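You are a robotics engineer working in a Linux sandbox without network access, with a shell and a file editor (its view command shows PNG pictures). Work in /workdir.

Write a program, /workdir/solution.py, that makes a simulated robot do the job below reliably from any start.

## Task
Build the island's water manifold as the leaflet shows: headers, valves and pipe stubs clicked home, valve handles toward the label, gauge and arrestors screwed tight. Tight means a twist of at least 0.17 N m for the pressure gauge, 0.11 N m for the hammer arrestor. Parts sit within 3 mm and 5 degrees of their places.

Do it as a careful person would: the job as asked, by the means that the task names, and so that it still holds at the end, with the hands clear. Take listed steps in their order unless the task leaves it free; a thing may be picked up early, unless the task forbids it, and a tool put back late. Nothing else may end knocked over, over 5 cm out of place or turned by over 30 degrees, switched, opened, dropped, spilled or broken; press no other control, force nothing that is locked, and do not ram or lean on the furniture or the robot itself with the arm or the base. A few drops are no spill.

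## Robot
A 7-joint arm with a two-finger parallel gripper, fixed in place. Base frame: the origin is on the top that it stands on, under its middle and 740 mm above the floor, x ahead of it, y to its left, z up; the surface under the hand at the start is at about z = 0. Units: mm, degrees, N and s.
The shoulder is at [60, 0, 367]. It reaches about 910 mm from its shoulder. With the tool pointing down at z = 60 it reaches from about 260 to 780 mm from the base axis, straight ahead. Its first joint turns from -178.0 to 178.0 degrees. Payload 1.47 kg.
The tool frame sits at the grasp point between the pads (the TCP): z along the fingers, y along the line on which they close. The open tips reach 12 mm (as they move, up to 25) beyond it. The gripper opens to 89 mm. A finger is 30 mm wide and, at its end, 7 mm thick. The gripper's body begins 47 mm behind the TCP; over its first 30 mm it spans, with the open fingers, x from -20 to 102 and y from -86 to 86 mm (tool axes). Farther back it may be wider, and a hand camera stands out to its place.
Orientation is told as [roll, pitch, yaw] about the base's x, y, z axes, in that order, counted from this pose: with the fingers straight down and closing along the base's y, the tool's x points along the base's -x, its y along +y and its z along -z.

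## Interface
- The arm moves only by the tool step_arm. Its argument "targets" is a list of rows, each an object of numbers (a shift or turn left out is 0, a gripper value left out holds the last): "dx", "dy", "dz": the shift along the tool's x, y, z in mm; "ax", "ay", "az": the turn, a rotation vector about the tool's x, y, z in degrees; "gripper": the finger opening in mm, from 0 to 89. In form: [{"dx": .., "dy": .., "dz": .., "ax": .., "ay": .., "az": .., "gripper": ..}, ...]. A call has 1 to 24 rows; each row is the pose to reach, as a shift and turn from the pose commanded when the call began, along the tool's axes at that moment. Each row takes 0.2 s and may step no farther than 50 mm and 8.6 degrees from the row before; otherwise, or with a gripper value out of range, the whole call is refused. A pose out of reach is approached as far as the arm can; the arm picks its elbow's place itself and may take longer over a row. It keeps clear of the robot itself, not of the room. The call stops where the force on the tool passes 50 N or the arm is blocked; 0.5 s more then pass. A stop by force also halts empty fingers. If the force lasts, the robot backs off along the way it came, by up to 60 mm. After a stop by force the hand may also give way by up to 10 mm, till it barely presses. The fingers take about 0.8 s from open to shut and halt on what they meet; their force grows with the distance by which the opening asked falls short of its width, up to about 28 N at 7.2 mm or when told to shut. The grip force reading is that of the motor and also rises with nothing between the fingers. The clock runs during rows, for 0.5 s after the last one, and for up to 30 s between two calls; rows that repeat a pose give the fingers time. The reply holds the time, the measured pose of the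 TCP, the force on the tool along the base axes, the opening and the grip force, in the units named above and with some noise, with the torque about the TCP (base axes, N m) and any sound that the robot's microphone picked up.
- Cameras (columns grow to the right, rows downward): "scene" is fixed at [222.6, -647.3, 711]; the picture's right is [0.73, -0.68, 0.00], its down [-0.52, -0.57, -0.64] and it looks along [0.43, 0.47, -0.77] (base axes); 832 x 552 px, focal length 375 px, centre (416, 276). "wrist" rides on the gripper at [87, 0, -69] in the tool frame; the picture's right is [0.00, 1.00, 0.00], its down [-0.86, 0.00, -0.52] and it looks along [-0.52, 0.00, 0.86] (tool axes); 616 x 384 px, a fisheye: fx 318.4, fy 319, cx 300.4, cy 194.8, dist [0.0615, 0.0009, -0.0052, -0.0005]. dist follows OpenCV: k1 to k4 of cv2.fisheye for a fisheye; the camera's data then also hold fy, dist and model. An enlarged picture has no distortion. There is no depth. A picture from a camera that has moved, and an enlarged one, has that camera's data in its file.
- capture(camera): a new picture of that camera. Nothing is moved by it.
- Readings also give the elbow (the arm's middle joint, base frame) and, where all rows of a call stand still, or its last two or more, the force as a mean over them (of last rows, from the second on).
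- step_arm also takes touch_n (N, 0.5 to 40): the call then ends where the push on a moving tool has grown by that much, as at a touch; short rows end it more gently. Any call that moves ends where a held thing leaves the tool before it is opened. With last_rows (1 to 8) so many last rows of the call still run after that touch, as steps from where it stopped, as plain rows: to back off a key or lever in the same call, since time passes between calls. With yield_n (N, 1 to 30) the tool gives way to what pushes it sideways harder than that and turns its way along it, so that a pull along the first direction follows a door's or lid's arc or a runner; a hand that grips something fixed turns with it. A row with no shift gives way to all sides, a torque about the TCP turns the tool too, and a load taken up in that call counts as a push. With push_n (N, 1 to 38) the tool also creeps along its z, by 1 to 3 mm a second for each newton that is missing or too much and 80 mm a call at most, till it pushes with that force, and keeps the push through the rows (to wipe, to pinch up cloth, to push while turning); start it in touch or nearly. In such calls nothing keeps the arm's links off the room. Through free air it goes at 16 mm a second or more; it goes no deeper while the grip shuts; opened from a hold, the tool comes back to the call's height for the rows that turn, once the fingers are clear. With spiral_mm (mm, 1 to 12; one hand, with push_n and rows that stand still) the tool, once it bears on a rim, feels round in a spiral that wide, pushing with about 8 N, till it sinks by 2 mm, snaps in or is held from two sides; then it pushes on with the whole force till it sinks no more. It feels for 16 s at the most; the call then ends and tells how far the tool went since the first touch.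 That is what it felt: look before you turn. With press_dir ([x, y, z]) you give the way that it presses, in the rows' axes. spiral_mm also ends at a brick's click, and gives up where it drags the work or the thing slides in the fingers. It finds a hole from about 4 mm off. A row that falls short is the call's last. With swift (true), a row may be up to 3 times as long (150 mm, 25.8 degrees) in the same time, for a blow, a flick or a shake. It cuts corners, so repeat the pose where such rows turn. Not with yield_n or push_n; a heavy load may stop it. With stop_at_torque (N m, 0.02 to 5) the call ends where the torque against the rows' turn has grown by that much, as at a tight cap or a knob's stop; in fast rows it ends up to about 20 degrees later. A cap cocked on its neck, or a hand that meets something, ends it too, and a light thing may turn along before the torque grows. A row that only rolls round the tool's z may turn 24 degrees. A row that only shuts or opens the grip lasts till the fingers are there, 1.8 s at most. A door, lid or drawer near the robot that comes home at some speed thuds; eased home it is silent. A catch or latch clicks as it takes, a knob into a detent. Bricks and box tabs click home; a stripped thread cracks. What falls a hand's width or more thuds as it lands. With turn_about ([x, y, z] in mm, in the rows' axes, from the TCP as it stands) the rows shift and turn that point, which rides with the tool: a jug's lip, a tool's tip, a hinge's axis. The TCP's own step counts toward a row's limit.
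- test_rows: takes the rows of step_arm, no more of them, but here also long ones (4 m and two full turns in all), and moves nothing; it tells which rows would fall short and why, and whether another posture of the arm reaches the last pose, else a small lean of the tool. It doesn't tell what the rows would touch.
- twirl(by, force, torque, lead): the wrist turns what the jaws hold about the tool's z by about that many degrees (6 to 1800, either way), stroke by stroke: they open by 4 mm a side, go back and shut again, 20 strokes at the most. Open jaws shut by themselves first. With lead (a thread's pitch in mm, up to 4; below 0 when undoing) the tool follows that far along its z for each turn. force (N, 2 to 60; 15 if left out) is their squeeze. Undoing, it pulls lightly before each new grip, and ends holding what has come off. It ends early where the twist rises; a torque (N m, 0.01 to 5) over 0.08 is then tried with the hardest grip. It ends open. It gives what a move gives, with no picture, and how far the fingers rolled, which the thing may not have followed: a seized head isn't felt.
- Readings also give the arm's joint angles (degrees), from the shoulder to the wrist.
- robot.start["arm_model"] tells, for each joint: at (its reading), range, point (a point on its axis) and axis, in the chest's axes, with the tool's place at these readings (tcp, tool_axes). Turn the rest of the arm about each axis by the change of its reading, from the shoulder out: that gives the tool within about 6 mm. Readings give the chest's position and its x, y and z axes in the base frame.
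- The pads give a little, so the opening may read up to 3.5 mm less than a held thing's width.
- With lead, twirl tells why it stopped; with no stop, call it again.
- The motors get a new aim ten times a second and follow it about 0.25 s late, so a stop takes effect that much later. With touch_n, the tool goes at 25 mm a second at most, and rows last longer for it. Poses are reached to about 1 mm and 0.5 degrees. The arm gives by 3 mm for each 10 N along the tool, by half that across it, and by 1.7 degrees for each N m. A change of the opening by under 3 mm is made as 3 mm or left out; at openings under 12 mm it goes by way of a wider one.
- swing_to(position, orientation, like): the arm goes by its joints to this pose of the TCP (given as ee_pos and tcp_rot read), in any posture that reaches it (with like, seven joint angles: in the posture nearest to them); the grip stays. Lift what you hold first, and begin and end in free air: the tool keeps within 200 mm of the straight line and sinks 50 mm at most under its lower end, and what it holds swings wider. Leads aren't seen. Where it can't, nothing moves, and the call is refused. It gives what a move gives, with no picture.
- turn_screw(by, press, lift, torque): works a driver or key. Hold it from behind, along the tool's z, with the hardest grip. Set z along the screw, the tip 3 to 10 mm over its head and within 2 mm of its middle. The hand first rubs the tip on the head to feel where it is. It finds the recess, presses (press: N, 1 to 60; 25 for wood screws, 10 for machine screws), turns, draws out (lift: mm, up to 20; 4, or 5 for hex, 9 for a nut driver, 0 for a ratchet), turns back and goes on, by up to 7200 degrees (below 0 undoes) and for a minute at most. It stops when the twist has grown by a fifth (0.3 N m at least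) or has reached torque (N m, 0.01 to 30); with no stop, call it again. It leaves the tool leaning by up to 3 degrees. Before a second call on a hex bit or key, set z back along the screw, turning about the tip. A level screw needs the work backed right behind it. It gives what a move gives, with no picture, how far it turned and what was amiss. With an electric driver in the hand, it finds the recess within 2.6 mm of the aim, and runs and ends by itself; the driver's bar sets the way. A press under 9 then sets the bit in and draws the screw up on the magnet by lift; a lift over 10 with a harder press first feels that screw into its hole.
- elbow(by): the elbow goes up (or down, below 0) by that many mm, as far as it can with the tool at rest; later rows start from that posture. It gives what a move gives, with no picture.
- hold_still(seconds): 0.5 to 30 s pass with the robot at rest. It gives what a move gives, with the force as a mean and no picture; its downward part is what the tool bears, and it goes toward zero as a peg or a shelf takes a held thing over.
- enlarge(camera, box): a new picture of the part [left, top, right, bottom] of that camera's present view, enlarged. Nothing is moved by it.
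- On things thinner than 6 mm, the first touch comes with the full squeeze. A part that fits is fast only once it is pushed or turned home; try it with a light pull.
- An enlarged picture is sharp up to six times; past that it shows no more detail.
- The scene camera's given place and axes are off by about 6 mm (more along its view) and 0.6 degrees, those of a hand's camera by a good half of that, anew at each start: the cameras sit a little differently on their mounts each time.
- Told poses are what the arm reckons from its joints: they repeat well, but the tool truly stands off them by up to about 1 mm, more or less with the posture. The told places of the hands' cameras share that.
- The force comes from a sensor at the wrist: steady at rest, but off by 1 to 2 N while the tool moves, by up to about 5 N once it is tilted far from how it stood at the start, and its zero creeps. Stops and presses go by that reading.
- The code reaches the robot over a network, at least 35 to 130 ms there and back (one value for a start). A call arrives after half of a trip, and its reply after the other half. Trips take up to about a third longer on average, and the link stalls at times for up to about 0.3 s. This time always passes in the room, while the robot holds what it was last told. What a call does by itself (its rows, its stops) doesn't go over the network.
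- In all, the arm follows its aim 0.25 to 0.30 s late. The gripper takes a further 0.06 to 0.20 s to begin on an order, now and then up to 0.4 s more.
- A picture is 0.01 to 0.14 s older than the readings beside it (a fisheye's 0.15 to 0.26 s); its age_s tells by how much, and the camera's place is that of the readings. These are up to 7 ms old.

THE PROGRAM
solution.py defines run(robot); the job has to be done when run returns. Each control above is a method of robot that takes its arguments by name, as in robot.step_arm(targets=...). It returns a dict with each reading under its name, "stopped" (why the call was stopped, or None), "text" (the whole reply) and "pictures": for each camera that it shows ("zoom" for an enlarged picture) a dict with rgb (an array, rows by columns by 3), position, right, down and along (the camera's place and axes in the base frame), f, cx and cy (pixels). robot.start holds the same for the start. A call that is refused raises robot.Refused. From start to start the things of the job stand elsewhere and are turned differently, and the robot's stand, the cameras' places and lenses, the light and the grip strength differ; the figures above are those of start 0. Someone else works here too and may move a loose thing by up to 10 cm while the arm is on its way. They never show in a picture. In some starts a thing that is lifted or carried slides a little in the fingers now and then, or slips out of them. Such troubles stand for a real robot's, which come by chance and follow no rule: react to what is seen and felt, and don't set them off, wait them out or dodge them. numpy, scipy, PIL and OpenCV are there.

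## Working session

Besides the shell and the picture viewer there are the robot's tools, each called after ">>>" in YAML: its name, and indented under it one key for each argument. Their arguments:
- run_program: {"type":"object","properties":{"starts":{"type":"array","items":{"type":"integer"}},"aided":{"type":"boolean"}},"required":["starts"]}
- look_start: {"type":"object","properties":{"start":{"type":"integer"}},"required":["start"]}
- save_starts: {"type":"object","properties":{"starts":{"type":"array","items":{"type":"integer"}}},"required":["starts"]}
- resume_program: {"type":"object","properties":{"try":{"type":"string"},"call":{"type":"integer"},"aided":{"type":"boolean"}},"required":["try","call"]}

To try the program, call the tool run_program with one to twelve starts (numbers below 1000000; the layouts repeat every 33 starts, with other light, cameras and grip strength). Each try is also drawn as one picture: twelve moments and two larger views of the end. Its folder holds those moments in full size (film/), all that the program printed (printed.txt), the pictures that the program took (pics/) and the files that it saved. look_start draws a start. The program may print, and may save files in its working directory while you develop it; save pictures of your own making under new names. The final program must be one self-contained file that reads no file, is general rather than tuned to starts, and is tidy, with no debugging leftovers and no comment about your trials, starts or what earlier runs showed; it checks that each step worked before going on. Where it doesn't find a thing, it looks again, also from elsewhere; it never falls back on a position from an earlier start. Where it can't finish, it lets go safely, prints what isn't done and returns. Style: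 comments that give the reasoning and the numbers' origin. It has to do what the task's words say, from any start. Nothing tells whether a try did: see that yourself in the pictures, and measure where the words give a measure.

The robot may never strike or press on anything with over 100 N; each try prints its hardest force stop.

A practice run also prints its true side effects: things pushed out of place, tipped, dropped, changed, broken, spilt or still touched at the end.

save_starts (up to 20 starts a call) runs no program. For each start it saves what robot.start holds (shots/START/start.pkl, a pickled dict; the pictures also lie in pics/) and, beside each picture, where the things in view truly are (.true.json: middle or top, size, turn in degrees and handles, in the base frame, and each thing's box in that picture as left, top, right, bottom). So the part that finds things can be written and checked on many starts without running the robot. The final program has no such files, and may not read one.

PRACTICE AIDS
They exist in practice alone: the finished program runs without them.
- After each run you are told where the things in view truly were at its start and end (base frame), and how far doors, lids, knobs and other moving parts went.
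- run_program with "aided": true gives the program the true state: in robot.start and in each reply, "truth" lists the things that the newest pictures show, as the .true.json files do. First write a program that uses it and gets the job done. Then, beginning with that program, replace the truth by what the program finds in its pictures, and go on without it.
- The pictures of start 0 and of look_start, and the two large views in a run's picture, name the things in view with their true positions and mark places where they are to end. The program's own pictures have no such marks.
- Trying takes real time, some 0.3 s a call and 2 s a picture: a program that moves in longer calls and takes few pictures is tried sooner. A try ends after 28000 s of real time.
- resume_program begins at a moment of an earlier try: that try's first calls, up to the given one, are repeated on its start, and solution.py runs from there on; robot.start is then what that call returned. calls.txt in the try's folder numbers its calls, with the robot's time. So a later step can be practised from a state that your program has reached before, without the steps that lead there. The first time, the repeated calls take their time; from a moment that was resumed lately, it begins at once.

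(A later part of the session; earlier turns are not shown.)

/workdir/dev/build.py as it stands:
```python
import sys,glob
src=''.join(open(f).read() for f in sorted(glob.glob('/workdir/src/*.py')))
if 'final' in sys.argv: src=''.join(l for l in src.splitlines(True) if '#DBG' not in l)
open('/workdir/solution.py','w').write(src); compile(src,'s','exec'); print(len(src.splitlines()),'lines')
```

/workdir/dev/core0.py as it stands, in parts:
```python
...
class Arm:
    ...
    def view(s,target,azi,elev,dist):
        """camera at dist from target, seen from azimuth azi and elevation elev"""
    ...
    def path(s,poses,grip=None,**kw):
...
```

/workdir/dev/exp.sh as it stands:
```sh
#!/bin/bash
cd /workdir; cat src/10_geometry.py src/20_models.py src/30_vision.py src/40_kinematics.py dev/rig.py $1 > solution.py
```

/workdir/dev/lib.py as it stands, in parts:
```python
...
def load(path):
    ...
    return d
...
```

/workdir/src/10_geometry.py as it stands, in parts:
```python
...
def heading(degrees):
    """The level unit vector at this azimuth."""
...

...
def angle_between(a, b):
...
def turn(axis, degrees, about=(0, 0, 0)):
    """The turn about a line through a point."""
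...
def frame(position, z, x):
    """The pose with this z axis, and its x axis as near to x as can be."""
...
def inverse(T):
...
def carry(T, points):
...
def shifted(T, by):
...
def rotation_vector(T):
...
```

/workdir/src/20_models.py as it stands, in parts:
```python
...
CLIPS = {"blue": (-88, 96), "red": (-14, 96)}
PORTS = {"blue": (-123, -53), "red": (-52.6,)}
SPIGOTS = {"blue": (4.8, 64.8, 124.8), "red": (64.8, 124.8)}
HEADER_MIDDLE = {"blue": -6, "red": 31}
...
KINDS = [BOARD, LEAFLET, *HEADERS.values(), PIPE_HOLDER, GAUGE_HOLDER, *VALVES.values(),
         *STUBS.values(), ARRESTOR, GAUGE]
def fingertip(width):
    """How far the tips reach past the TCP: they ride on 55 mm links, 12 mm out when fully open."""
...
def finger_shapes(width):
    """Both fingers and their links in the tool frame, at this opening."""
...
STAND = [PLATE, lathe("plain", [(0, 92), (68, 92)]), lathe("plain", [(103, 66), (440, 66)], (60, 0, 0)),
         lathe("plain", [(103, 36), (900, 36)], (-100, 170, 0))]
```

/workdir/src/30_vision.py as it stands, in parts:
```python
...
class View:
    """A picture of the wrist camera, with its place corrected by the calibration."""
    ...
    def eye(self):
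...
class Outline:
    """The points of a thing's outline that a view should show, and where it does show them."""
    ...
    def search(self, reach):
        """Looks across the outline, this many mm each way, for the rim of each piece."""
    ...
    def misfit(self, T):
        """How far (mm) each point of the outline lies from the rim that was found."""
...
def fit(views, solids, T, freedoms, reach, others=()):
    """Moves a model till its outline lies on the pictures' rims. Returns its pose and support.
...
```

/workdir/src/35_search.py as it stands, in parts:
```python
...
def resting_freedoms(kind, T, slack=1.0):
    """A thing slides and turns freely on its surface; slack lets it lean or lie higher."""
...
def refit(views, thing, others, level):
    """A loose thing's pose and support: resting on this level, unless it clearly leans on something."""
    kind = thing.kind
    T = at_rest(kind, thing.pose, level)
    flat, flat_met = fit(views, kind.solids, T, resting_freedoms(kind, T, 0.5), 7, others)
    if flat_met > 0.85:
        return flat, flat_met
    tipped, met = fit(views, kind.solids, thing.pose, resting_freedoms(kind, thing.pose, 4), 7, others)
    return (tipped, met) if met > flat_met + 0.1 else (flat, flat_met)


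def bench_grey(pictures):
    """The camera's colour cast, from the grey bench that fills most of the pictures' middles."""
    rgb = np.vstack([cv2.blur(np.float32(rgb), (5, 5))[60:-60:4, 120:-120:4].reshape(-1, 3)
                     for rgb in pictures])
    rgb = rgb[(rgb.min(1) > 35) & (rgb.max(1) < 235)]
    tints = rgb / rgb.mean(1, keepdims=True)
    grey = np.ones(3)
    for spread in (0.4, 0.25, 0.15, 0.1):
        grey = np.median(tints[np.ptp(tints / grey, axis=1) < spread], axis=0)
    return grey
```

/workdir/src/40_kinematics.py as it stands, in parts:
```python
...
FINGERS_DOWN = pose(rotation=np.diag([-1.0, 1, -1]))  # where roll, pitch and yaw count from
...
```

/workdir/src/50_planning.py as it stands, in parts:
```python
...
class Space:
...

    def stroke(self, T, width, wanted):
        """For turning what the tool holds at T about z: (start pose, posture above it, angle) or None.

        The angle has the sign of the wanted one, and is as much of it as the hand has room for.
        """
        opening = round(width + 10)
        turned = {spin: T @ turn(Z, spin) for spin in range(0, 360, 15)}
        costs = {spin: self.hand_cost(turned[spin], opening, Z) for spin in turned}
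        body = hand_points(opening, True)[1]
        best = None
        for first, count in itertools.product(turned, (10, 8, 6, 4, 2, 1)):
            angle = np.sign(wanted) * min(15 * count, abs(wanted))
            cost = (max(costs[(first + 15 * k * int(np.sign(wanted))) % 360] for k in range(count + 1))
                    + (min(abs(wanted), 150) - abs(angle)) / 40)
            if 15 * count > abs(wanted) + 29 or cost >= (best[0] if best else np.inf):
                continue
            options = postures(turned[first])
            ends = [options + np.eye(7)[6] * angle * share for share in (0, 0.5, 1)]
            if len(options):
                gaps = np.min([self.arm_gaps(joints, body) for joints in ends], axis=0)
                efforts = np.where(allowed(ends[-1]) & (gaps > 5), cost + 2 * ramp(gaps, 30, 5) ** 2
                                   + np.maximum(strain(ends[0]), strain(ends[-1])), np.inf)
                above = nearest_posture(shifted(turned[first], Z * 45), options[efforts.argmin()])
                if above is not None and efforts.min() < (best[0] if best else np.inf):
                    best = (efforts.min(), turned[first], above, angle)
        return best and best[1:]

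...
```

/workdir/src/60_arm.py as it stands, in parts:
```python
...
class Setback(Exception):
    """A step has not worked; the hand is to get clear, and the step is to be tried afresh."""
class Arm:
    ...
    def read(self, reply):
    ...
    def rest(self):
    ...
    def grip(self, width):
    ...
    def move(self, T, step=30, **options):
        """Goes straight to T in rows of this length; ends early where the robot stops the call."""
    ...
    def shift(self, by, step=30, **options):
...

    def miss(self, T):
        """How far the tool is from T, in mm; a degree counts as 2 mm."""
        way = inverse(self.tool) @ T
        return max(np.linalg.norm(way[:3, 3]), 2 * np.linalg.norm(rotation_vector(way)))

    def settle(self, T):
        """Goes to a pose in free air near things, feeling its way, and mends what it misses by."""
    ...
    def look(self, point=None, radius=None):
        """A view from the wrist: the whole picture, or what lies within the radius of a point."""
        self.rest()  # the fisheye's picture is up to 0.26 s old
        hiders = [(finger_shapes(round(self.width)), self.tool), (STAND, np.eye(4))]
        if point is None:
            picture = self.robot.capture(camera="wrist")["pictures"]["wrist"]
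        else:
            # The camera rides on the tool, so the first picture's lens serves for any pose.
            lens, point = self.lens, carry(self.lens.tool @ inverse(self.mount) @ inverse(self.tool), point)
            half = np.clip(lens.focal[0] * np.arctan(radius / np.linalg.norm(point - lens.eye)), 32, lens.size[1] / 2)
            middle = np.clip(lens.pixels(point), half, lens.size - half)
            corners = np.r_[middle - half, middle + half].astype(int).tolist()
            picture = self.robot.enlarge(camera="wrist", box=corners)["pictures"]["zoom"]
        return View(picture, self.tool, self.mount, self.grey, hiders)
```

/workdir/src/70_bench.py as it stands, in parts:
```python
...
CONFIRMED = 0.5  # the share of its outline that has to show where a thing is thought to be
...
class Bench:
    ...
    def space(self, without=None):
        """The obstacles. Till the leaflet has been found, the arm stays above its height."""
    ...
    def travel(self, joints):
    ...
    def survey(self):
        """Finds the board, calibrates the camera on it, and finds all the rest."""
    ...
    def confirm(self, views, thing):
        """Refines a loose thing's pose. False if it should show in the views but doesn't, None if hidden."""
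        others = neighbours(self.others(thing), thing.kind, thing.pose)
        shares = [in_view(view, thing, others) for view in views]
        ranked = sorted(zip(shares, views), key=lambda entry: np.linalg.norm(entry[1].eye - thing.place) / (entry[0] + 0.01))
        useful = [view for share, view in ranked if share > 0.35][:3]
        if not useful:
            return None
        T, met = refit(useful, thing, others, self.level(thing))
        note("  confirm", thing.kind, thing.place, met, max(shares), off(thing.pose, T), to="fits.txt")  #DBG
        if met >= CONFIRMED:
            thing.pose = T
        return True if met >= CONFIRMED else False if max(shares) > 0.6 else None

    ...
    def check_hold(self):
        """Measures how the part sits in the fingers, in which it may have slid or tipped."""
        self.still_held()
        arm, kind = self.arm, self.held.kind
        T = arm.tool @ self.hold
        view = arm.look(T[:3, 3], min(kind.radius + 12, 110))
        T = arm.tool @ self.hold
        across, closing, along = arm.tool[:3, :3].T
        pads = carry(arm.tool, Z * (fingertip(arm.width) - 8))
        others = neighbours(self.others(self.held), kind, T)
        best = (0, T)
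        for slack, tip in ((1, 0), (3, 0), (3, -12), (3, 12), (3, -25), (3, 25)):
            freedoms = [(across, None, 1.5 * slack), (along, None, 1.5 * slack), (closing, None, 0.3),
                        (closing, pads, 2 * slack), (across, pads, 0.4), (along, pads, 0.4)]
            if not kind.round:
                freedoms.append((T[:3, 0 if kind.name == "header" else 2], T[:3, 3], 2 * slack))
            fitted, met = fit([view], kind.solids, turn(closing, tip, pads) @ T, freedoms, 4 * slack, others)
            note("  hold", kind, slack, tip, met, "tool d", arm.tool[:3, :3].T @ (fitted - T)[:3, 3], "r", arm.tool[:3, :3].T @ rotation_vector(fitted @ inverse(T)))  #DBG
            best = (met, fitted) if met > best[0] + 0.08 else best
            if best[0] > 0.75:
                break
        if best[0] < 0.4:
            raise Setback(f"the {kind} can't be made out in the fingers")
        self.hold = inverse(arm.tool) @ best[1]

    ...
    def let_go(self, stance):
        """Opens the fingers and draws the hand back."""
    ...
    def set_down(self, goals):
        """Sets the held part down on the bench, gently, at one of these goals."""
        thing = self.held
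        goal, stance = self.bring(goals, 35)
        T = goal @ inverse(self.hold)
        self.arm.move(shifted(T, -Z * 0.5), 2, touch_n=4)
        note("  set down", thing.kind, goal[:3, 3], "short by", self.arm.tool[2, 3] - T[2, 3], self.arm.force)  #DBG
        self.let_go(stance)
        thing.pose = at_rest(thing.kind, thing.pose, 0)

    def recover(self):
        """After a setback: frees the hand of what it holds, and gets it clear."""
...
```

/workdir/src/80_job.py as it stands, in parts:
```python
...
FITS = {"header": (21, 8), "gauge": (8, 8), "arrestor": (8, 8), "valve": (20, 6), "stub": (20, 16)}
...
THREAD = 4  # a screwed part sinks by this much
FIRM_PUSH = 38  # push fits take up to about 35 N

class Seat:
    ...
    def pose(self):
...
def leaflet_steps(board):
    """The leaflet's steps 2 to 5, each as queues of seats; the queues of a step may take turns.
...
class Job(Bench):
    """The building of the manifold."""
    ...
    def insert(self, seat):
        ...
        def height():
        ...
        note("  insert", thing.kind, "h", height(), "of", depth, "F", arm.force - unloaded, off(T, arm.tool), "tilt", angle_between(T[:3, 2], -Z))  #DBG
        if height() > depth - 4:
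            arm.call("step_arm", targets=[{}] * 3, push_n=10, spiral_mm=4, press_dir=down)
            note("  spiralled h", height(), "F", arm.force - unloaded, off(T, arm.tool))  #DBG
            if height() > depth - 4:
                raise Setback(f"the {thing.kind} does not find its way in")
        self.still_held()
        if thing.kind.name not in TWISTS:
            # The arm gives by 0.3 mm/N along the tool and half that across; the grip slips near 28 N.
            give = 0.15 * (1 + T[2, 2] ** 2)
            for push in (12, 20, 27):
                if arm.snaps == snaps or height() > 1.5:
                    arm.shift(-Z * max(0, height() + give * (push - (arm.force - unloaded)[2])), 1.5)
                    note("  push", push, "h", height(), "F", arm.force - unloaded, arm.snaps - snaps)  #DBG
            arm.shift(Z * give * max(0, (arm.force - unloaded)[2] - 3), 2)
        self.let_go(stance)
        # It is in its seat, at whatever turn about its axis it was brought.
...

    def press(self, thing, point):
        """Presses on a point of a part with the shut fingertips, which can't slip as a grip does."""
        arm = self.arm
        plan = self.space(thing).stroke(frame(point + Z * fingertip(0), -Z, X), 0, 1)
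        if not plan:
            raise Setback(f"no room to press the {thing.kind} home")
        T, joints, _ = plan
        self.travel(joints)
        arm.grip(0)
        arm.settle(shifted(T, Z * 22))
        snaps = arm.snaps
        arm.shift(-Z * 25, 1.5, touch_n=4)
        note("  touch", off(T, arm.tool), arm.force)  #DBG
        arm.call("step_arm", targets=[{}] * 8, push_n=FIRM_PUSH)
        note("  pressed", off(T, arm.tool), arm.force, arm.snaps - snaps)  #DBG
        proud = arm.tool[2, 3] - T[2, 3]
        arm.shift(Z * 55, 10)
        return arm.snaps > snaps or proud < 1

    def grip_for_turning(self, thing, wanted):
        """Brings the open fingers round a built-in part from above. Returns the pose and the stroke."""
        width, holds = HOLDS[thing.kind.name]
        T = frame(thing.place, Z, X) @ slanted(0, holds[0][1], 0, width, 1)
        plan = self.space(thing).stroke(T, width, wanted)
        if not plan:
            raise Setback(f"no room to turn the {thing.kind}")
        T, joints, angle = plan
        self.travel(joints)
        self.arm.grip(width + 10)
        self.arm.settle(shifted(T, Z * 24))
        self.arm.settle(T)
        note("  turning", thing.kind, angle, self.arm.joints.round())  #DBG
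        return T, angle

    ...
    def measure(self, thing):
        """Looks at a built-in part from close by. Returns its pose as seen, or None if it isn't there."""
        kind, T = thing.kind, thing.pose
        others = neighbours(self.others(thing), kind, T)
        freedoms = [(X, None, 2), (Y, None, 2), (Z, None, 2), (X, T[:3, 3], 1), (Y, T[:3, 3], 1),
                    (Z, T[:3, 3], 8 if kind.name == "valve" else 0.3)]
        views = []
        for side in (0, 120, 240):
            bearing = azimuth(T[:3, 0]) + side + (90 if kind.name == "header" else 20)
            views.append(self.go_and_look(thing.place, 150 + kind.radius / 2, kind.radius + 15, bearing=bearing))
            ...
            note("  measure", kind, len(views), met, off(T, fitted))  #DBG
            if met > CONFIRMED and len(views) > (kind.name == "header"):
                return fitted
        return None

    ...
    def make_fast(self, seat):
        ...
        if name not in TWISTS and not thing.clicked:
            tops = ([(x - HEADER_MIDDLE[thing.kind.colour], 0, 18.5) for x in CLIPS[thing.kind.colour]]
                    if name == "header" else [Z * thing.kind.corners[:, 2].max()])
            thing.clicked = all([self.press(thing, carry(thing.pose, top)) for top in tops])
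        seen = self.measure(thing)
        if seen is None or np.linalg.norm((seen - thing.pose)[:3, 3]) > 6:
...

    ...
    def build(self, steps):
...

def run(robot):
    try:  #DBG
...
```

View /tmp/a.png

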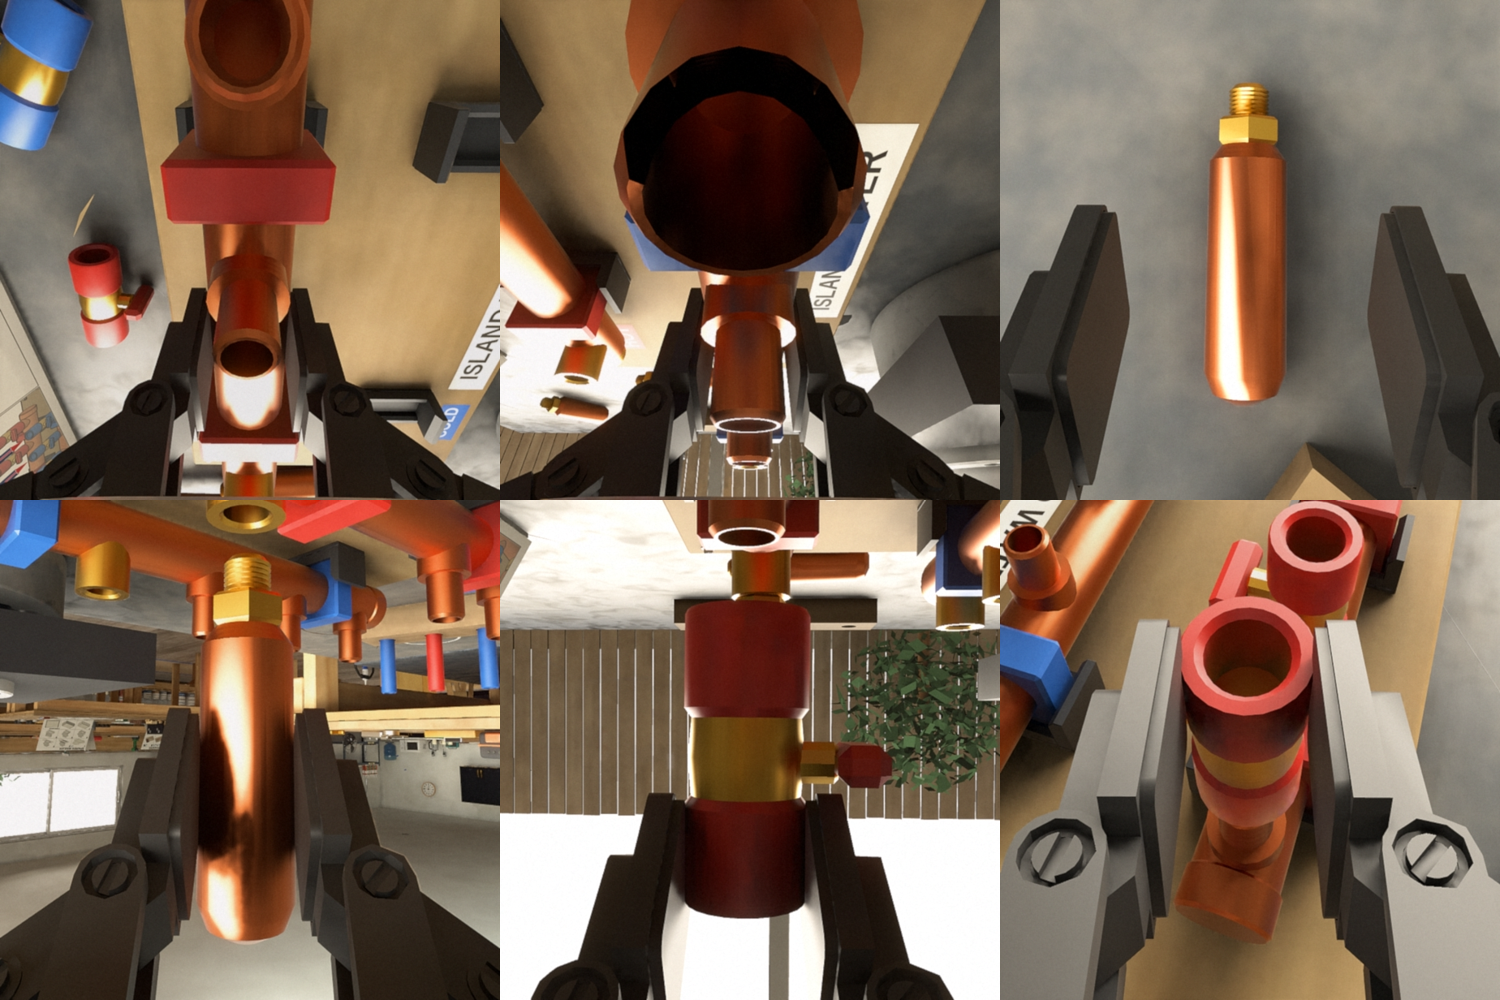

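```bash
cd /workdir && python3 - <<'E'
import re
def sub(f,a,b,n=1):
    s=open(f).read(); assert s.count(a)>=1,(f,a); open(f,'w').write(s.replace(a,b) if n==0 else s.replace(a,b,n))
open('dev/edit.py','w').write('''def sub(f,a,b):
    f='/workdir/src/'+f; s=open(f).read(); assert s.count(a)==1,(f,s.count(a),a); open(f,'w').write(s.replace(a,b))
def between(f,a,b,new):
    """replace from the start of a up to (not including) b"""
    f='/workdir/src/'+f; s=open(f).read(); assert s.count(a)==1,(f,s.count(a),a); i=s.index(a); j=s.index(b,i+1) if b else len(s); open(f,'w').write(s[:i]+new+s[j:])
''')
E
cat > src/05_debug.py <<'E'
import numpy as np, pickle, time, traceback, os, resource  #DBG
_LOG = {}  #DBG
np.set_printoptions(precision=1, suppress=True, linewidth=200)  #DBG
def note(*a, to="log.txt"):  #DBG
    if to not in _LOG: _LOG[to] = open(to, "w")  #DBG
    print(*[f"{x:.2f}" if isinstance(x, float) else str(x) for x in a], file=_LOG[to], flush=True)  #DBG
_N = [0, None]  #DBG
def trace(arm, control, k, r):  #DBG
    o = {a: b for a, b in k.items() if a not in ("targets", "position", "orientation", "like", "seconds", "press_dir")}  #DBG
    x = {a: str(b)[:70] for a, b in r.items() if b and (a in ("stopped", "heard") or a.startswith("out of"))}  #DBG
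    if control == "swing_to": _N[1] = pose(k["position"], Rotation.from_euler("xyz", k["orientation"], degrees=True).as_matrix()) @ FINGERS_DOWN  #DBG
    elif control == "step_arm" and _N[1] is not None and not arm.stopped and "push_n" not in k:  #DBG
        row = k["targets"][-1]; _N[1] = _N[1] @ pose([row.get(a, 0) for a in ("dx", "dy", "dz")], Rotation.from_rotvec([row.get(a, 0) for a in ("ax", "ay", "az")], degrees=True).as_matrix())  #DBG
    elif control != "hold_still": _N[1] = arm.tool  #DBG
    note(r["t"], control, len(k.get("targets", "")) or "", o or "", arm.tool[:3, 3], "e", (arm.tool - (arm.tool if _N[1] is None else _N[1]))[:3, 3], "F", arm.force, "M", (arm.torque * 100).round(), "w", arm.width, "q", arm.joints.round().astype(int), x or "", to="trace.txt")  #DBG
    if x: note("   !", r["t"], control, o or "", x)  #DBG
    _N[0] = r["t"]  #DBG
def off(A, B):  #DBG
    return f"d={B[:3, 3] - A[:3, 3]} r={rotation_vector(B @ inverse(A))}"  #DBG
def record(tag, arm, views, kind, T, others, fitted, met):  #DBG
    number = lambda solids: next(i for i, k in enumerate(KINDS) if k.solids is solids)  #DBG
    pickle.dump(dict(tag=tag, t=_N[0], mount=arm.mount, grey=arm.grey, kind=KINDS.index(kind), T=T, fitted=fitted, met=met, others=[(number(s), P) for s, P in others], width=arm.width,  #DBG
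                     views=[(np.array(v.picture["position"]), v.picture["f"], v.tool, getattr(v, "width", 89)) for v in views]), open("fits.pkl", "ab"))  #DBG
def guarded(f):  #DBG
    def g(robot):  #DBG
        try: f(robot)  #DBG
        except Exception: note(traceback.format_exc()); print("CRASH", traceback.format_exc()[-300:])  #DBG
        note("END t", _N[0], "cpu", time.process_time(), "MB", resource.getrusage(0).ru_maxrss // 1024)  #DBG
    return g  #DBG
E
dev/py - <<'E'
from edit import *
# --- refit: conservative
between('35_search.py','    if flat_met > 0.85:','def bench_grey','''    if flat_met > 0.62:
        return flat, flat_met
    tipped, met = fit(views, kind.solids, thing.pose, resting_freedoms(kind, thing.pose, 4), 7, others)
    possible = carry(tipped, kind.corners)[:, 2].min() > level - 2
    return (tipped, met) if possible and met > flat_met + 0.15 else (flat, flat_met)


''')
sub('60_arm.py','''        return View(picture, self.tool, self.mount, self.grey, hiders)''','''        view = View(picture, self.tool, self.mount, self.grey, hiders); view.width = round(self.width); return view  #DBG
        return View(picture, self.tool, self.mount, self.grey, hiders)''')
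sub('60_arm.py','''    def miss(self, T):''','''    def load(self, change):
        """Changes the force on a tool that is in touch; the arm gives by 0.3 mm/N along it, half that across."""
        axes = self.tool[:3, :3]
        self.shift(-axes @ ((0.15, 0.15, 0.3) * (axes.T @ change)), 1.5)

    def bear_down(self, unloaded, limit, lowest):
        """Pushes down ever harder, till a snap, this force or this height of the tool; then eases off."""
        snaps = self.snaps
        for _ in range(14):
            push = self.force - unloaded
            note("  push", push, "over lowest", self.tool[2, 3] - lowest)  #DBG
            if self.snaps > snaps or push[2] > limit - 2.5 or self.tool[2, 3] < lowest or self.stopped:
                break
            self.load(np.r_[-0.5 * push[:2], min(12, limit - push[2])])
        if not self.stopped:
            self.load(-0.9 * (self.force - unloaded))

    def miss(self, T):''')
sub('50_planning.py','''    def stroke(self, T, width, wanted):''','''    def pressing(self, point):
        """The stance for the shut fingertips on a point, as upright as is easy for the arm; or None."""
        best = (np.inf, None)
        for tilt in (0, 12, 24):
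            for side, roll in itertools.product(range(0, 360 if tilt else 1, 60), range(0, 360, 45)):
                tip = pose(point) @ turn(heading(side), tilt) @ frame((0, 0, 0), -Z, heading(roll))
                stance = self.stance(tip @ pose(-Z * fingertip(0)), 0) if tilt / 8 < best[0] else None
                if stance and stance.cost + tilt / 8 < best[0]:
                    best = (stance.cost + tilt / 8, stance)
        return best[1]

    def stroke(self, T, width, wanted):''')
sub('70_bench.py','''        if met >= CONFIRMED:
            thing.pose = T
''','''        record("confirm", self.arm, useful, thing.kind, thing.pose, others, T, met)  #DBG
        if met >= CONFIRMED:
            thing.pose = T
''')
sub('70_bench.py','''        if best[0] < 0.4:
''','''        record("hold", arm, [view], kind, T, others, best[1], best[0])  #DBG
        if best[0] < 0.4:
''')
sub('80_job.py','''FIRM_PUSH = 38  # push fits take up to about 35 N''','''# Push fits take up to about 35 N; a part slides in the grip from 28 N on; the robot stops at 50 N.
GRIP_PUSH, FIRM_PUSH = 26, 42''')
between('80_job.py','''            # The arm gives by 0.3 mm/N along the tool and half''','        self.let_go(stance)','''            arm.stopped = None
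            arm.bear_down(unloaded, GRIP_PUSH, T[2, 3] - 4)
            note("  pushed h", height(), off(T, arm.tool), arm.snaps - snaps)  #DBG
''')
between('80_job.py','    def press(self, thing, point):','    def grip_for_turning','''    def press(self, thing):
        """Presses a part home with the shut fingertips, which can't slip as a grip does. True at a click."""
        arm, kind = self.arm, thing.kind
        # A header is pressed on the spigot that stands between its two clips.
        along = SPIGOTS[kind.colour][0] - HEADER_MIDDLE[kind.colour] if kind.name == "header" else 0
        stance = self.space(thing).pressing(carry(thing.pose, (along, 0, kind.corners[:, 2].max())))
        if not stance:
            raise Setback(f"no room to press the {kind} home")
        self.travel(stance.joints)
        arm.grip(0)
        arm.settle(shifted(stance.tool, Z * (FITS[kind.name][0] + 6)))
        arm.rest()
        unloaded, snaps = arm.force, arm.snaps
        arm.move(shifted(stance.tool, -Z * 3), 1.5, touch_n=4)
        note("  touch", off(stance.tool, arm.tool), arm.force, "tilt", angle_between(stance.tool[:3, 2], -Z))  #DBG
        arm.stopped = None
        if arm.snaps == snaps:
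            arm.bear_down(unloaded, FIRM_PUSH, stance.tool[2, 3] - 4)
        note("  pressed", off(stance.tool, arm.tool), arm.force, arm.snaps - snaps)  #DBG
        arm.move(stance.above, 10)
        return arm.snaps > snaps

''')
between('80_job.py','''            tops = ([(x - HEADER_MIDDLE''','        seen = self.measure(thing)','''            thing.clicked = self.press(thing)
''')
sub('80_job.py','''            if met > CONFIRMED and len(views) >''','''            record("measure", self.arm, views, kind, T, others, fitted, met)  #DBG
            if met > CONFIRMED and len(views) >''')
between('80_job.py','def run(robot):',None,'''@guarded  #DBG
def run(robot):
    job = Job(robot)
    job.survey()
    steps = leaflet_steps(job.things[0])
    job.build(steps)
    job.recover()
    left = [seat for queues in steps for queue in queues for seat in queue if not seat.done]
    print("not done:", [str(seat.kind) for seat in left])
''')
sub('20_models.py','"red": (-52.6,)}','"red": (-53,)}')
sub('20_models.py','SPIGOTS = {"blue": (4.8, 64.8, 124.8), "red": (64.8, 124.8)}','SPIGOTS = {"blue": (5, 65, 125), "red": (65, 125)}')
E
python3 dev/build.py
cat >> dev/lib.py <<'E'
def records(run):
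    out=[]; f=open(f'/workdir/runs/{run}/fits.pkl','rb')
    while True:
        try: out.append(pickle.load(f))
        except EOFError: return out
@functools.cache
def _index(run): return [(p[:-5],json.load(open(p))) for p in sorted(glob.glob(f'/workdir/runs/{run}/pics/*.json')) if 'scene' not in p and 'true' not in p]
def views_of(run,r):
    V=[]
    for pos,f,tool,w in r['views']:
        p=min(_index(run),key=lambda e:np.linalg.norm(np.array(e[1]['position'])-pos)+abs(e[1]['f']-f))[0]
        V.append(View(load(p),tool,r['mount'],r['grey'],[(finger_shapes(w),tool),(STAND,np.eye(4))])); V[-1].name=os.path.basename(p)
    return V
def others_of(r): return [(KINDS[i].solids,T) for i,T in r['others']]
def overlay(view,solids,T,others=(),reach=1.5):
    im=np.uint8(np.clip(view.rgb,0,255)).copy(); o=Outline(view,solids,T,others).search(reach)
    if len(o.points):
        good=(o.strength>.5)&(abs(o.misfit(T))<np.maximum(.8,1.3/o.scale))
        for p,g in zip(o.expected,good): cv2.circle(im,(int(p[0]*8),int(p[1]*8)),12 if view.bend is None else 5,(0,255,0) if g else (255,0,255),-1,cv2.LINE_AA,3)
    return im
E
```

```text
2176 lines
```

>>> run_program:
  starts: [0,2,5,7]

```text
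start 0: the program ran to its end; ended at 932 s after 592 calls; force stops 0; side effects: none; picture: runs/031_start0/film.png
truly, at the start (base frame, mm): cold header middle [355.0, 150.0, 31.0], turned -2.0 degrees; hot header middle [281.0, 221.0, 31.0], turned -4.0 degrees; hammer arrestor middle [294.0, 121.0, 12.0], turned -80.0 degrees; hammer arrestor middle [464.0, 254.0, 13.0], turned -53.0 degrees; pressure gauge middle [353.0, 407.0, 26.0], turned -11.0 degrees; blue valve middle [415.0, -298.0, 13.0], turned 64.0 degrees; blue valve middle [280.0, -329.0, 13.0], turned -110.0 degrees; blue valve middle [412.0, -233.0, 13.0], turned 144.0 degrees; red valve middle [543.0, -411.0, 13.0], turned -157.0 degrees; red valve middle [396.0, -110.0, 13.0], turned -5.0 degrees; blue pipe stub middle [118.0, -429.0, 48.0], turned -102.0 degrees; blue pipe stub middle [216.0, -450.0, 48.0], turned -102.0 degrees; blue pipe stub middle [314.0, -471.0, 48.0], turned -102.0 degrees; red pipe stub middle [167.0, -439.0, 48.0], turned -102.0 degrees; red pipe stub middle [265.0, -460.0, 48.0], turned -102.0 degrees; gauge holder middle [310.0, 315.0, 12.0], turned -90.0 degrees
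truly, at the end (base frame, mm): cold header middle [214.0, -98.0, 58.0], turned -90.0 degrees; hot header middle [315.0, -140.0, 52.0], turned -90.0 degrees; hammer arrestor middle [294.0, 121.0, 12.0], turned -80.0 degrees; hammer arrestor middle [314.0, -57.0, 109.0], turned 55.0 degrees; blue valve middle [415.0, -298.0, 13.0], turned 64.0 degrees; blue valve middle [280.0, -329.0, 13.0], turned -110.0 degrees; blue valve middle [412.0, -233.0, 13.0], turned 144.0 degrees; red valve middle [308.0, -235.0, 93.0], turned -90.0 degrees; red valve middle [307.0, -175.0, 93.0], turned -88.0 degrees; blue pipe stub middle [118.0, -429.0, 48.0], turned -102.0 degrees; blue pipe stub middle [216.0, -450.0, 48.0], turned -102.0 degrees; blue pipe stub middle [314.0, -471.0, 48.0], turned -102.0 degrees; red pipe stub middle [316.0, -175.0, 143.0], turned -123.0 degrees; red pipe stub middle [316.0, -236.0, 143.0], turned -63.0 degrees; manifold leaflet middle [564.0, -126.0, 133.0], turned -90.0 degrees; pipe holder middle [216.0, -450.0, 15.0], turned -102.0 degrees
not done: ['blue header', 'gauge', 'arrestor', 'blue valve', 'blue valve', 'blue valve', 'blue stub', 'blue stub', 'blue stub']

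start 2: the program ran to its end; ended at 0 s after 0 calls; force stops 0; side effects: none; picture: runs/031_start2/film.png
truly, at the start (base frame, mm): cold header middle [258.0, 241.0, 31.0], turned 0.0 degrees; hot header middle [201.0, 374.0, 31.0], turned 14.0 degrees; hammer arrestor middle [404.0, 282.0, 13.0], turned -141.0 degrees; hammer arrestor middle [469.0, 514.0, 13.0], turned -95.0 degrees; pressure gauge middle [250.0, 549.0, 26.0], turned 127.0 degrees; blue valve middle [417.0, -168.0, 13.0], turned 42.0 degrees; blue valve middle [55.0, -231.0, 13.0], turned -93.0 degrees; blue valve middle [250.0, -210.0, 13.0], turned -168.0 degrees; red valve middle [94.0, -323.0, 13.0], turned 120.0 degrees; red valve middle [423.0, -53.0, 13.0], turned 1.0 degrees; blue pipe stub middle [244.0, -367.0, 48.0], turned -95.0 degrees; blue pipe stub middle [343.0, -376.0, 48.0], turned -95.0 degrees; blue pipe stub middle [443.0, -385.0, 48.0], turned -95.0 degrees; red pipe stub middle [294.0, -371.0, 48.0], turned -95.0 degrees; red pipe stub middle [393.0, -381.0, 48.0], turned -95.0 degrees; manifold leaflet middle [576.0, 22.0, 133.0], turned -90.0 degrees
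truly, at the end (base frame, mm): cold header middle [258.0, 241.0, 31.0], turned 0.0 degrees; hot header middle [201.0, 374.0, 31.0], turned 14.0 degrees; hammer arrestor middle [404.0, 282.0, 13.0], turned -141.0 degrees; hammer arrestor middle [469.0, 514.0, 13.0], turned -95.0 degrees; pressure gauge middle [250.0, 549.0, 26.0], turned 127.0 degrees; blue valve middle [417.0, -168.0, 13.0], turned 42.0 degrees; blue valve middle [55.0, -231.0, 13.0], turned -93.0 degrees; blue valve middle [250.0, -210.0, 13.0], turned -168.0 degrees; red valve middle [94.0, -323.0, 13.0], turned 120.0 degrees; red valve middle [423.0, -53.0, 13.0], turned 1.0 degrees; blue pipe stub middle [244.0, -367.0, 48.0], turned -95.0 degrees; blue pipe stub middle [343.0, -376.0, 48.0], turned -95.0 degrees; blue pipe stub middle [443.0, -385.0, 48.0], turned -95.0 degrees; red pipe stub middle [294.0, -371.0, 48.0], turned -95.0 degrees; red pipe stub middle [393.0, -381.0, 48.0], turned -95.0 degrees; manifold leaflet middle [576.0, 22.0, 133.0], turned -90.0 degrees
CRASH      ~~~~~~~~~~~~~~~~^^^^^^^^^^^^^^^^^^^^^^^^^^^^^^^^^^^^^^^^^^^^^^^^
  File "solution.py", line 1560, in go_and_look
    self.travel(joints)
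    ~~~~~~~~~~~^^^^^^^^
  File "solution.py", line 1549, in travel
    raise Setback("no clear way for the arm")
<run_path>.Setback: no clear way for the arm

start 5: the program ran to its end; ended at 2366 s after 1536 calls; force stops 0; side effects: none; picture: runs/031_start5/film.png
truly, at the start (base frame, mm): cold header middle [372.0, 212.0, 31.0], turned 2.0 degrees; hot header middle [232.0, 285.0, 31.0], turned 2.0 degrees; hammer arrestor middle [468.0, 389.0, 13.0], turned -144.0 degrees; hammer arrestor middle [242.0, 144.0, 12.0], turned 80.0 degrees; pressure gauge middle [196.0, 452.0, 26.0], turned -16.0 degrees; blue valve middle [100.0, -476.0, 13.0], turned -53.0 degrees; blue valve middle [116.0, -285.0, 13.0], turned -100.0 degrees; blue valve middle [409.0, 48.0, 13.0], turned -127.0 degrees; red valve middle [261.0, -554.0, 13.0], turned 26.0 degrees; red valve middle [400.0, -80.0, 13.0], turned -71.0 degrees; blue pipe stub middle [313.0, -423.0, 48.0], turned -56.0 degrees; blue pipe stub middle [396.0, -367.0, 48.0], turned -56.0 degrees; blue pipe stub middle [479.0, -310.0, 48.0], turned -56.0 degrees; red pipe stub middle [355.0, -395.0, 48.0], turned -56.0 degrees; red pipe stub middle [437.0, -338.0, 48.0], turned -56.0 degrees; pipe holder middle [396.0, -367.0, 15.0], turned -56.0 degrees
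truly, at the end (base frame, mm): cold header middle [215.0, -54.0, 52.0], turned -90.0 degrees; hot header middle [315.0, -90.0, 52.0], turned -90.0 degrees; hammer arrestor middle [215.0, -7.0, 109.0], turned -19.0 degrees; hammer arrestor middle [315.0, -7.0, 113.0], turned 63.0 degrees; pressure gauge middle [215.0, 63.0, 90.0], turned 22.0 degrees; blue valve middle [132.0, 28.0, 22.0], turned -12.0 degrees; blue valve middle [109.0, -106.0, 19.0], turned 167.0 degrees; blue valve middle [209.0, -60.0, 93.0], turned -126.0 degrees; red valve middle [307.0, -125.0, 93.0], turned -89.0 degrees; red valve middle [307.0, -185.0, 93.0], turned -88.0 degrees; blue pipe stub middle [214.0, -125.0, 123.0], turned -97.0 degrees; blue pipe stub middle [211.0, -273.0, 18.0], turned 177.0 degrees; blue pipe stub middle [215.0, -65.0, 143.0], turned -30.0 degrees; red pipe stub middle [315.0, -125.0, 143.0], turned -55.0 degrees; red pipe stub middle [315.0, -185.0, 143.0], turned -37.0 degrees; pipe holder middle [396.0, -366.0, 15.0], turned -55.0 degrees
truly, parts that move: battery charger battery release key turns from 0 (shut) to 12 (open) degrees: -0 at the start, -0 to -0 on the way, -0 at the end
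not done: ['gauge', 'arrestor', 'blue valve', 'blue valve', 'blue valve', 'blue stub', 'blue stub']

start 7: the program ran to its end; ended at 2186 s after 1421 calls; force stops 0; side effects: none; picture: runs/031_start7/film.png
truly, at the start (base frame, mm): cold header middle [140.0, 290.0, 31.0], turned 47.0 degrees; hot header middle [80.0, 354.0, 20.0], turned -136.0 degrees; hammer arrestor middle [16.0, 487.0, 13.0], turned -7.0 degrees; hammer arrestor middle [83.0, 544.0, 13.0], turned -151.0 degrees; pressure gauge middle [259.0, 284.0, 26.0], turned 120.0 degrees; blue valve middle [462.0, 105.0, 13.0], turned 23.0 degrees; blue valve middle [398.0, -285.0, 13.0], turned -63.0 degrees; blue valve middle [574.0, 39.0, 13.0], turned -57.0 degrees; red valve middle [664.0, -32.0, 13.0], turned -40.0 degrees; red valve middle [279.0, -104.0, 15.0], turned 51.0 degrees; blue pipe stub middle [632.0, -236.0, 48.0], turned -32.0 degrees; blue pipe stub middle [685.0, -151.0, 48.0], turned -32.0 degrees; blue pipe stub middle [738.0, -66.0, 48.0], turned -32.0 degrees; red pipe stub middle [658.0, -193.0, 48.0], turned -32.0 degrees; red pipe stub middle [711.0, -108.0, 48.0], turned -32.0 degrees; manifold leaflet middle [527.0, 292.0, 133.0], turned -45.0 degrees
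truly, at the end (base frame, mm): cold header middle [261.0, 43.0, 52.0], turned -45.0 degrees; hot header middle [357.0, 89.0, 52.0], turned -45.0 degrees; hammer arrestor middle [228.0, 77.0, 113.0], turned 111.0 degrees; hammer arrestor middle [298.0, 147.0, 109.0], turned 35.0 degrees; pressure gauge middle [178.0, 126.0, 90.0], turned 88.0 degrees; blue valve middle [263.0, 30.0, 93.0], turned -45.0 degrees; blue valve middle [348.0, -55.0, 93.0], turned -45.0 degrees; blue valve middle [306.0, -13.0, 98.0], turned -41.0 degrees; red valve middle [377.0, 59.0, 94.0], turned -46.0 degrees; red valve middle [419.0, 16.0, 93.0], turned -47.0 degrees; blue pipe stub middle [269.0, 36.0, 144.0], turned -140.0 degrees; blue pipe stub middle [354.0, -49.0, 143.0], turned -11.0 degrees; blue pipe stub middle [311.0, -7.0, 148.0], turned 173.0 degrees; red pipe stub middle [383.0, 65.0, 144.0], turned 52.0 degrees; red pipe stub middle [425.0, 22.0, 143.0], turned 51.0 degrees; pipe holder middle [684.0, -151.0, 15.0], turned -32.0 degrees
truly, parts that move: battery charger battery release key turns from 0 (shut) to 12 (open) degrees: -0 at the start, -0 to -0 on the way, -0 at the end
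not done: ['gauge', 'arrestor', 'blue valve', 'blue valve']
```

```bash
cd /workdir; stat -c '%y %n' runs/031_*/log.txt; cat > dev/lg <<'E'
#!/bin/bash
# dev/lg RUN [pattern] : compact log
grep -v -e candidate -e '^found' -e 'the force on the tool changed' /workdir/runs/$1/log.txt | cut -c1-${W:-170}
E
chmod +x dev/lg; dev/lg 031_start0 | sed -n '/plan blue header/,/plan arrestor/p' | head -70
```

```text
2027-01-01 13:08:41.589891201 +0000 runs/031_start0/log.txt
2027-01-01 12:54:29.151251951 +0000 runs/031_start2/log.txt
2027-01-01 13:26:47.705937012 +0000 runs/031_start5/log.txt
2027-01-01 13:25:15.213933111 +0000 runs/031_start7/log.txt
plan blue header [355.3 149.1  21. ] 1.92 t 187.00
  pick blue header [355.3 149.1  21. ] alone d=[-0.2  0.1  0. ] r=[0.  0.  0.1] both d=[-0.1  0.1  0. ] r=[-0.  -0.   0.1]
  gripped 28.40 of 28.40 aim [ 0.1 -0.4  0. ] F [-0.3  1.4  0.8] tilt 20.01 open 34
  hold blue header 1 0 0.45 tool d [0.5 0.  0.7] r [ 0.7  1.3 -0.3]
  hold blue header 3 0 0.64 tool d [ 8.  -0.1  6.6] r [ 0.6  5.4 -0.2]
  hold blue header 3 -12 0.07 tool d [ 0.3  0.1 -2.6] r [  1.7 -12.2  -0.8]
  hold blue header 3 12 0.23 tool d [3.  0.3 8. ] r [-1.9  9.1  0.6]
  hold blue header 3 -25 0.05 tool d [ -2.2   0.1 -18. ] r [  0.1 -27.2  -0.1]
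  hold blue header 3 25 0.00 tool d [ 8.2 -0.  11.6] r [-0. 25. -0.]
  insert blue header h 13.30 of 21 F [ 0.  -0.1  0.1] d=[-0.1 -0.7 13.3] r=[-0.1 -0.  -0.2] tilt 25.37
  push [ 0.  -0.1  0.1] over lowest 17.30
  push [ 0.3 -0.  -0.1] over lowest 13.50
  push [0.7 0.4 0.4] over lowest 10.70
  push [0.3 0.2 1.9] over lowest 7.10
  push [0.3 0.6 2. ] over lowest 4.40
  push [-1.  -2.2  8.1] over lowest 2.70
  push [-2.  -0.4 19. ] over lowest 2.30
  push [-2.9  0.6 26.7] over lowest 2.20
  pushed h -1.50 d=[-0.3  2.5 -1.5] r=[ 0.5 -0.  -0.2] 0
  touch d=[ 0.4 -0.3  7. ] r=[0.1 0.3 0.4] [0.  0.5 0.9] tilt 12.00
  push [-0.1 -0.1  0.4] over lowest 11.01
  push [-2.2  0.   9.4] over lowest 10.81
  push [-5.8  2.1 24. ] over lowest 10.71
  push [-7.8  2.2 33.7] over lowest 10.61
  push [-9.6  2.2 43.2] over lowest 10.61
  pressed d=[ 0.  -0.3  7. ] r=[-0.  -0.1  0.4] [2.4 1.  5.4] 0
  measure blue header 1 0.63 d=[-2.8  4.6  3.3] r=[ 0. -0.  0.]
  measure blue header 2 0.84 d=[-0.5  6.2  6.3] r=[ 0.3  0.3 -0.1]
lost sight of blue header [ 214.5 -104.9   41.7]
SETBACK blue header the blue header has not stayed in its seat t 274.90
plan blue header [213.9 -94.9  39. ] 2.20 t 286.70
lost sight of blue header [213.9 -94.9  39. ]
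SETBACK blue header the blue header is no longer where it was t 301.40
plan blue header [213.7 -96.   39. ] 2.19 t 317.20
lost sight of blue header [213.7 -96.   39. ]
SETBACK blue header the blue header is no longer where it was t 326.70
lost sight of arrestor [294.5 119.2  12.5]
plan blue header [213.8 -96.1  39. ] 2.19 t 342.80
lost sight of blue header [213.8 -96.1  39. ]
SETBACK blue header the blue header is no longer where it was t 352.50
plan blue header [213.9 -96.1  39. ] 2.19 t 368.90
lost sight of blue header [213.9 -96.1  39. ]
SETBACK blue header the blue header is no longer where it was t 378.70
plan blue header [213.8 -95.3  39. ] 2.20 t 395.40
lost sight of blue header [213.8 -95.3  39. ]
SETBACK blue header the blue header is no longer where it was t 405.40
plan blue header [213.9 -95.8  39. ] 2.19 t 421.80
lost sight of blue header [213.9 -95.8  39. ]
SETBACK blue header the blue header is no longer where it was t 438.90
lost sight of arrestor [297.  112.5  12.5]
plan blue header [213.9 -95.3  39. ] 2.20 t 454.70
lost sight of blue header [213.9 -95.3  39. ]
SETBACK blue header the blue header is no longer where it was t 469.50
plan arrestor [464.  252.2  12.4] 0.56 t 486.50
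```

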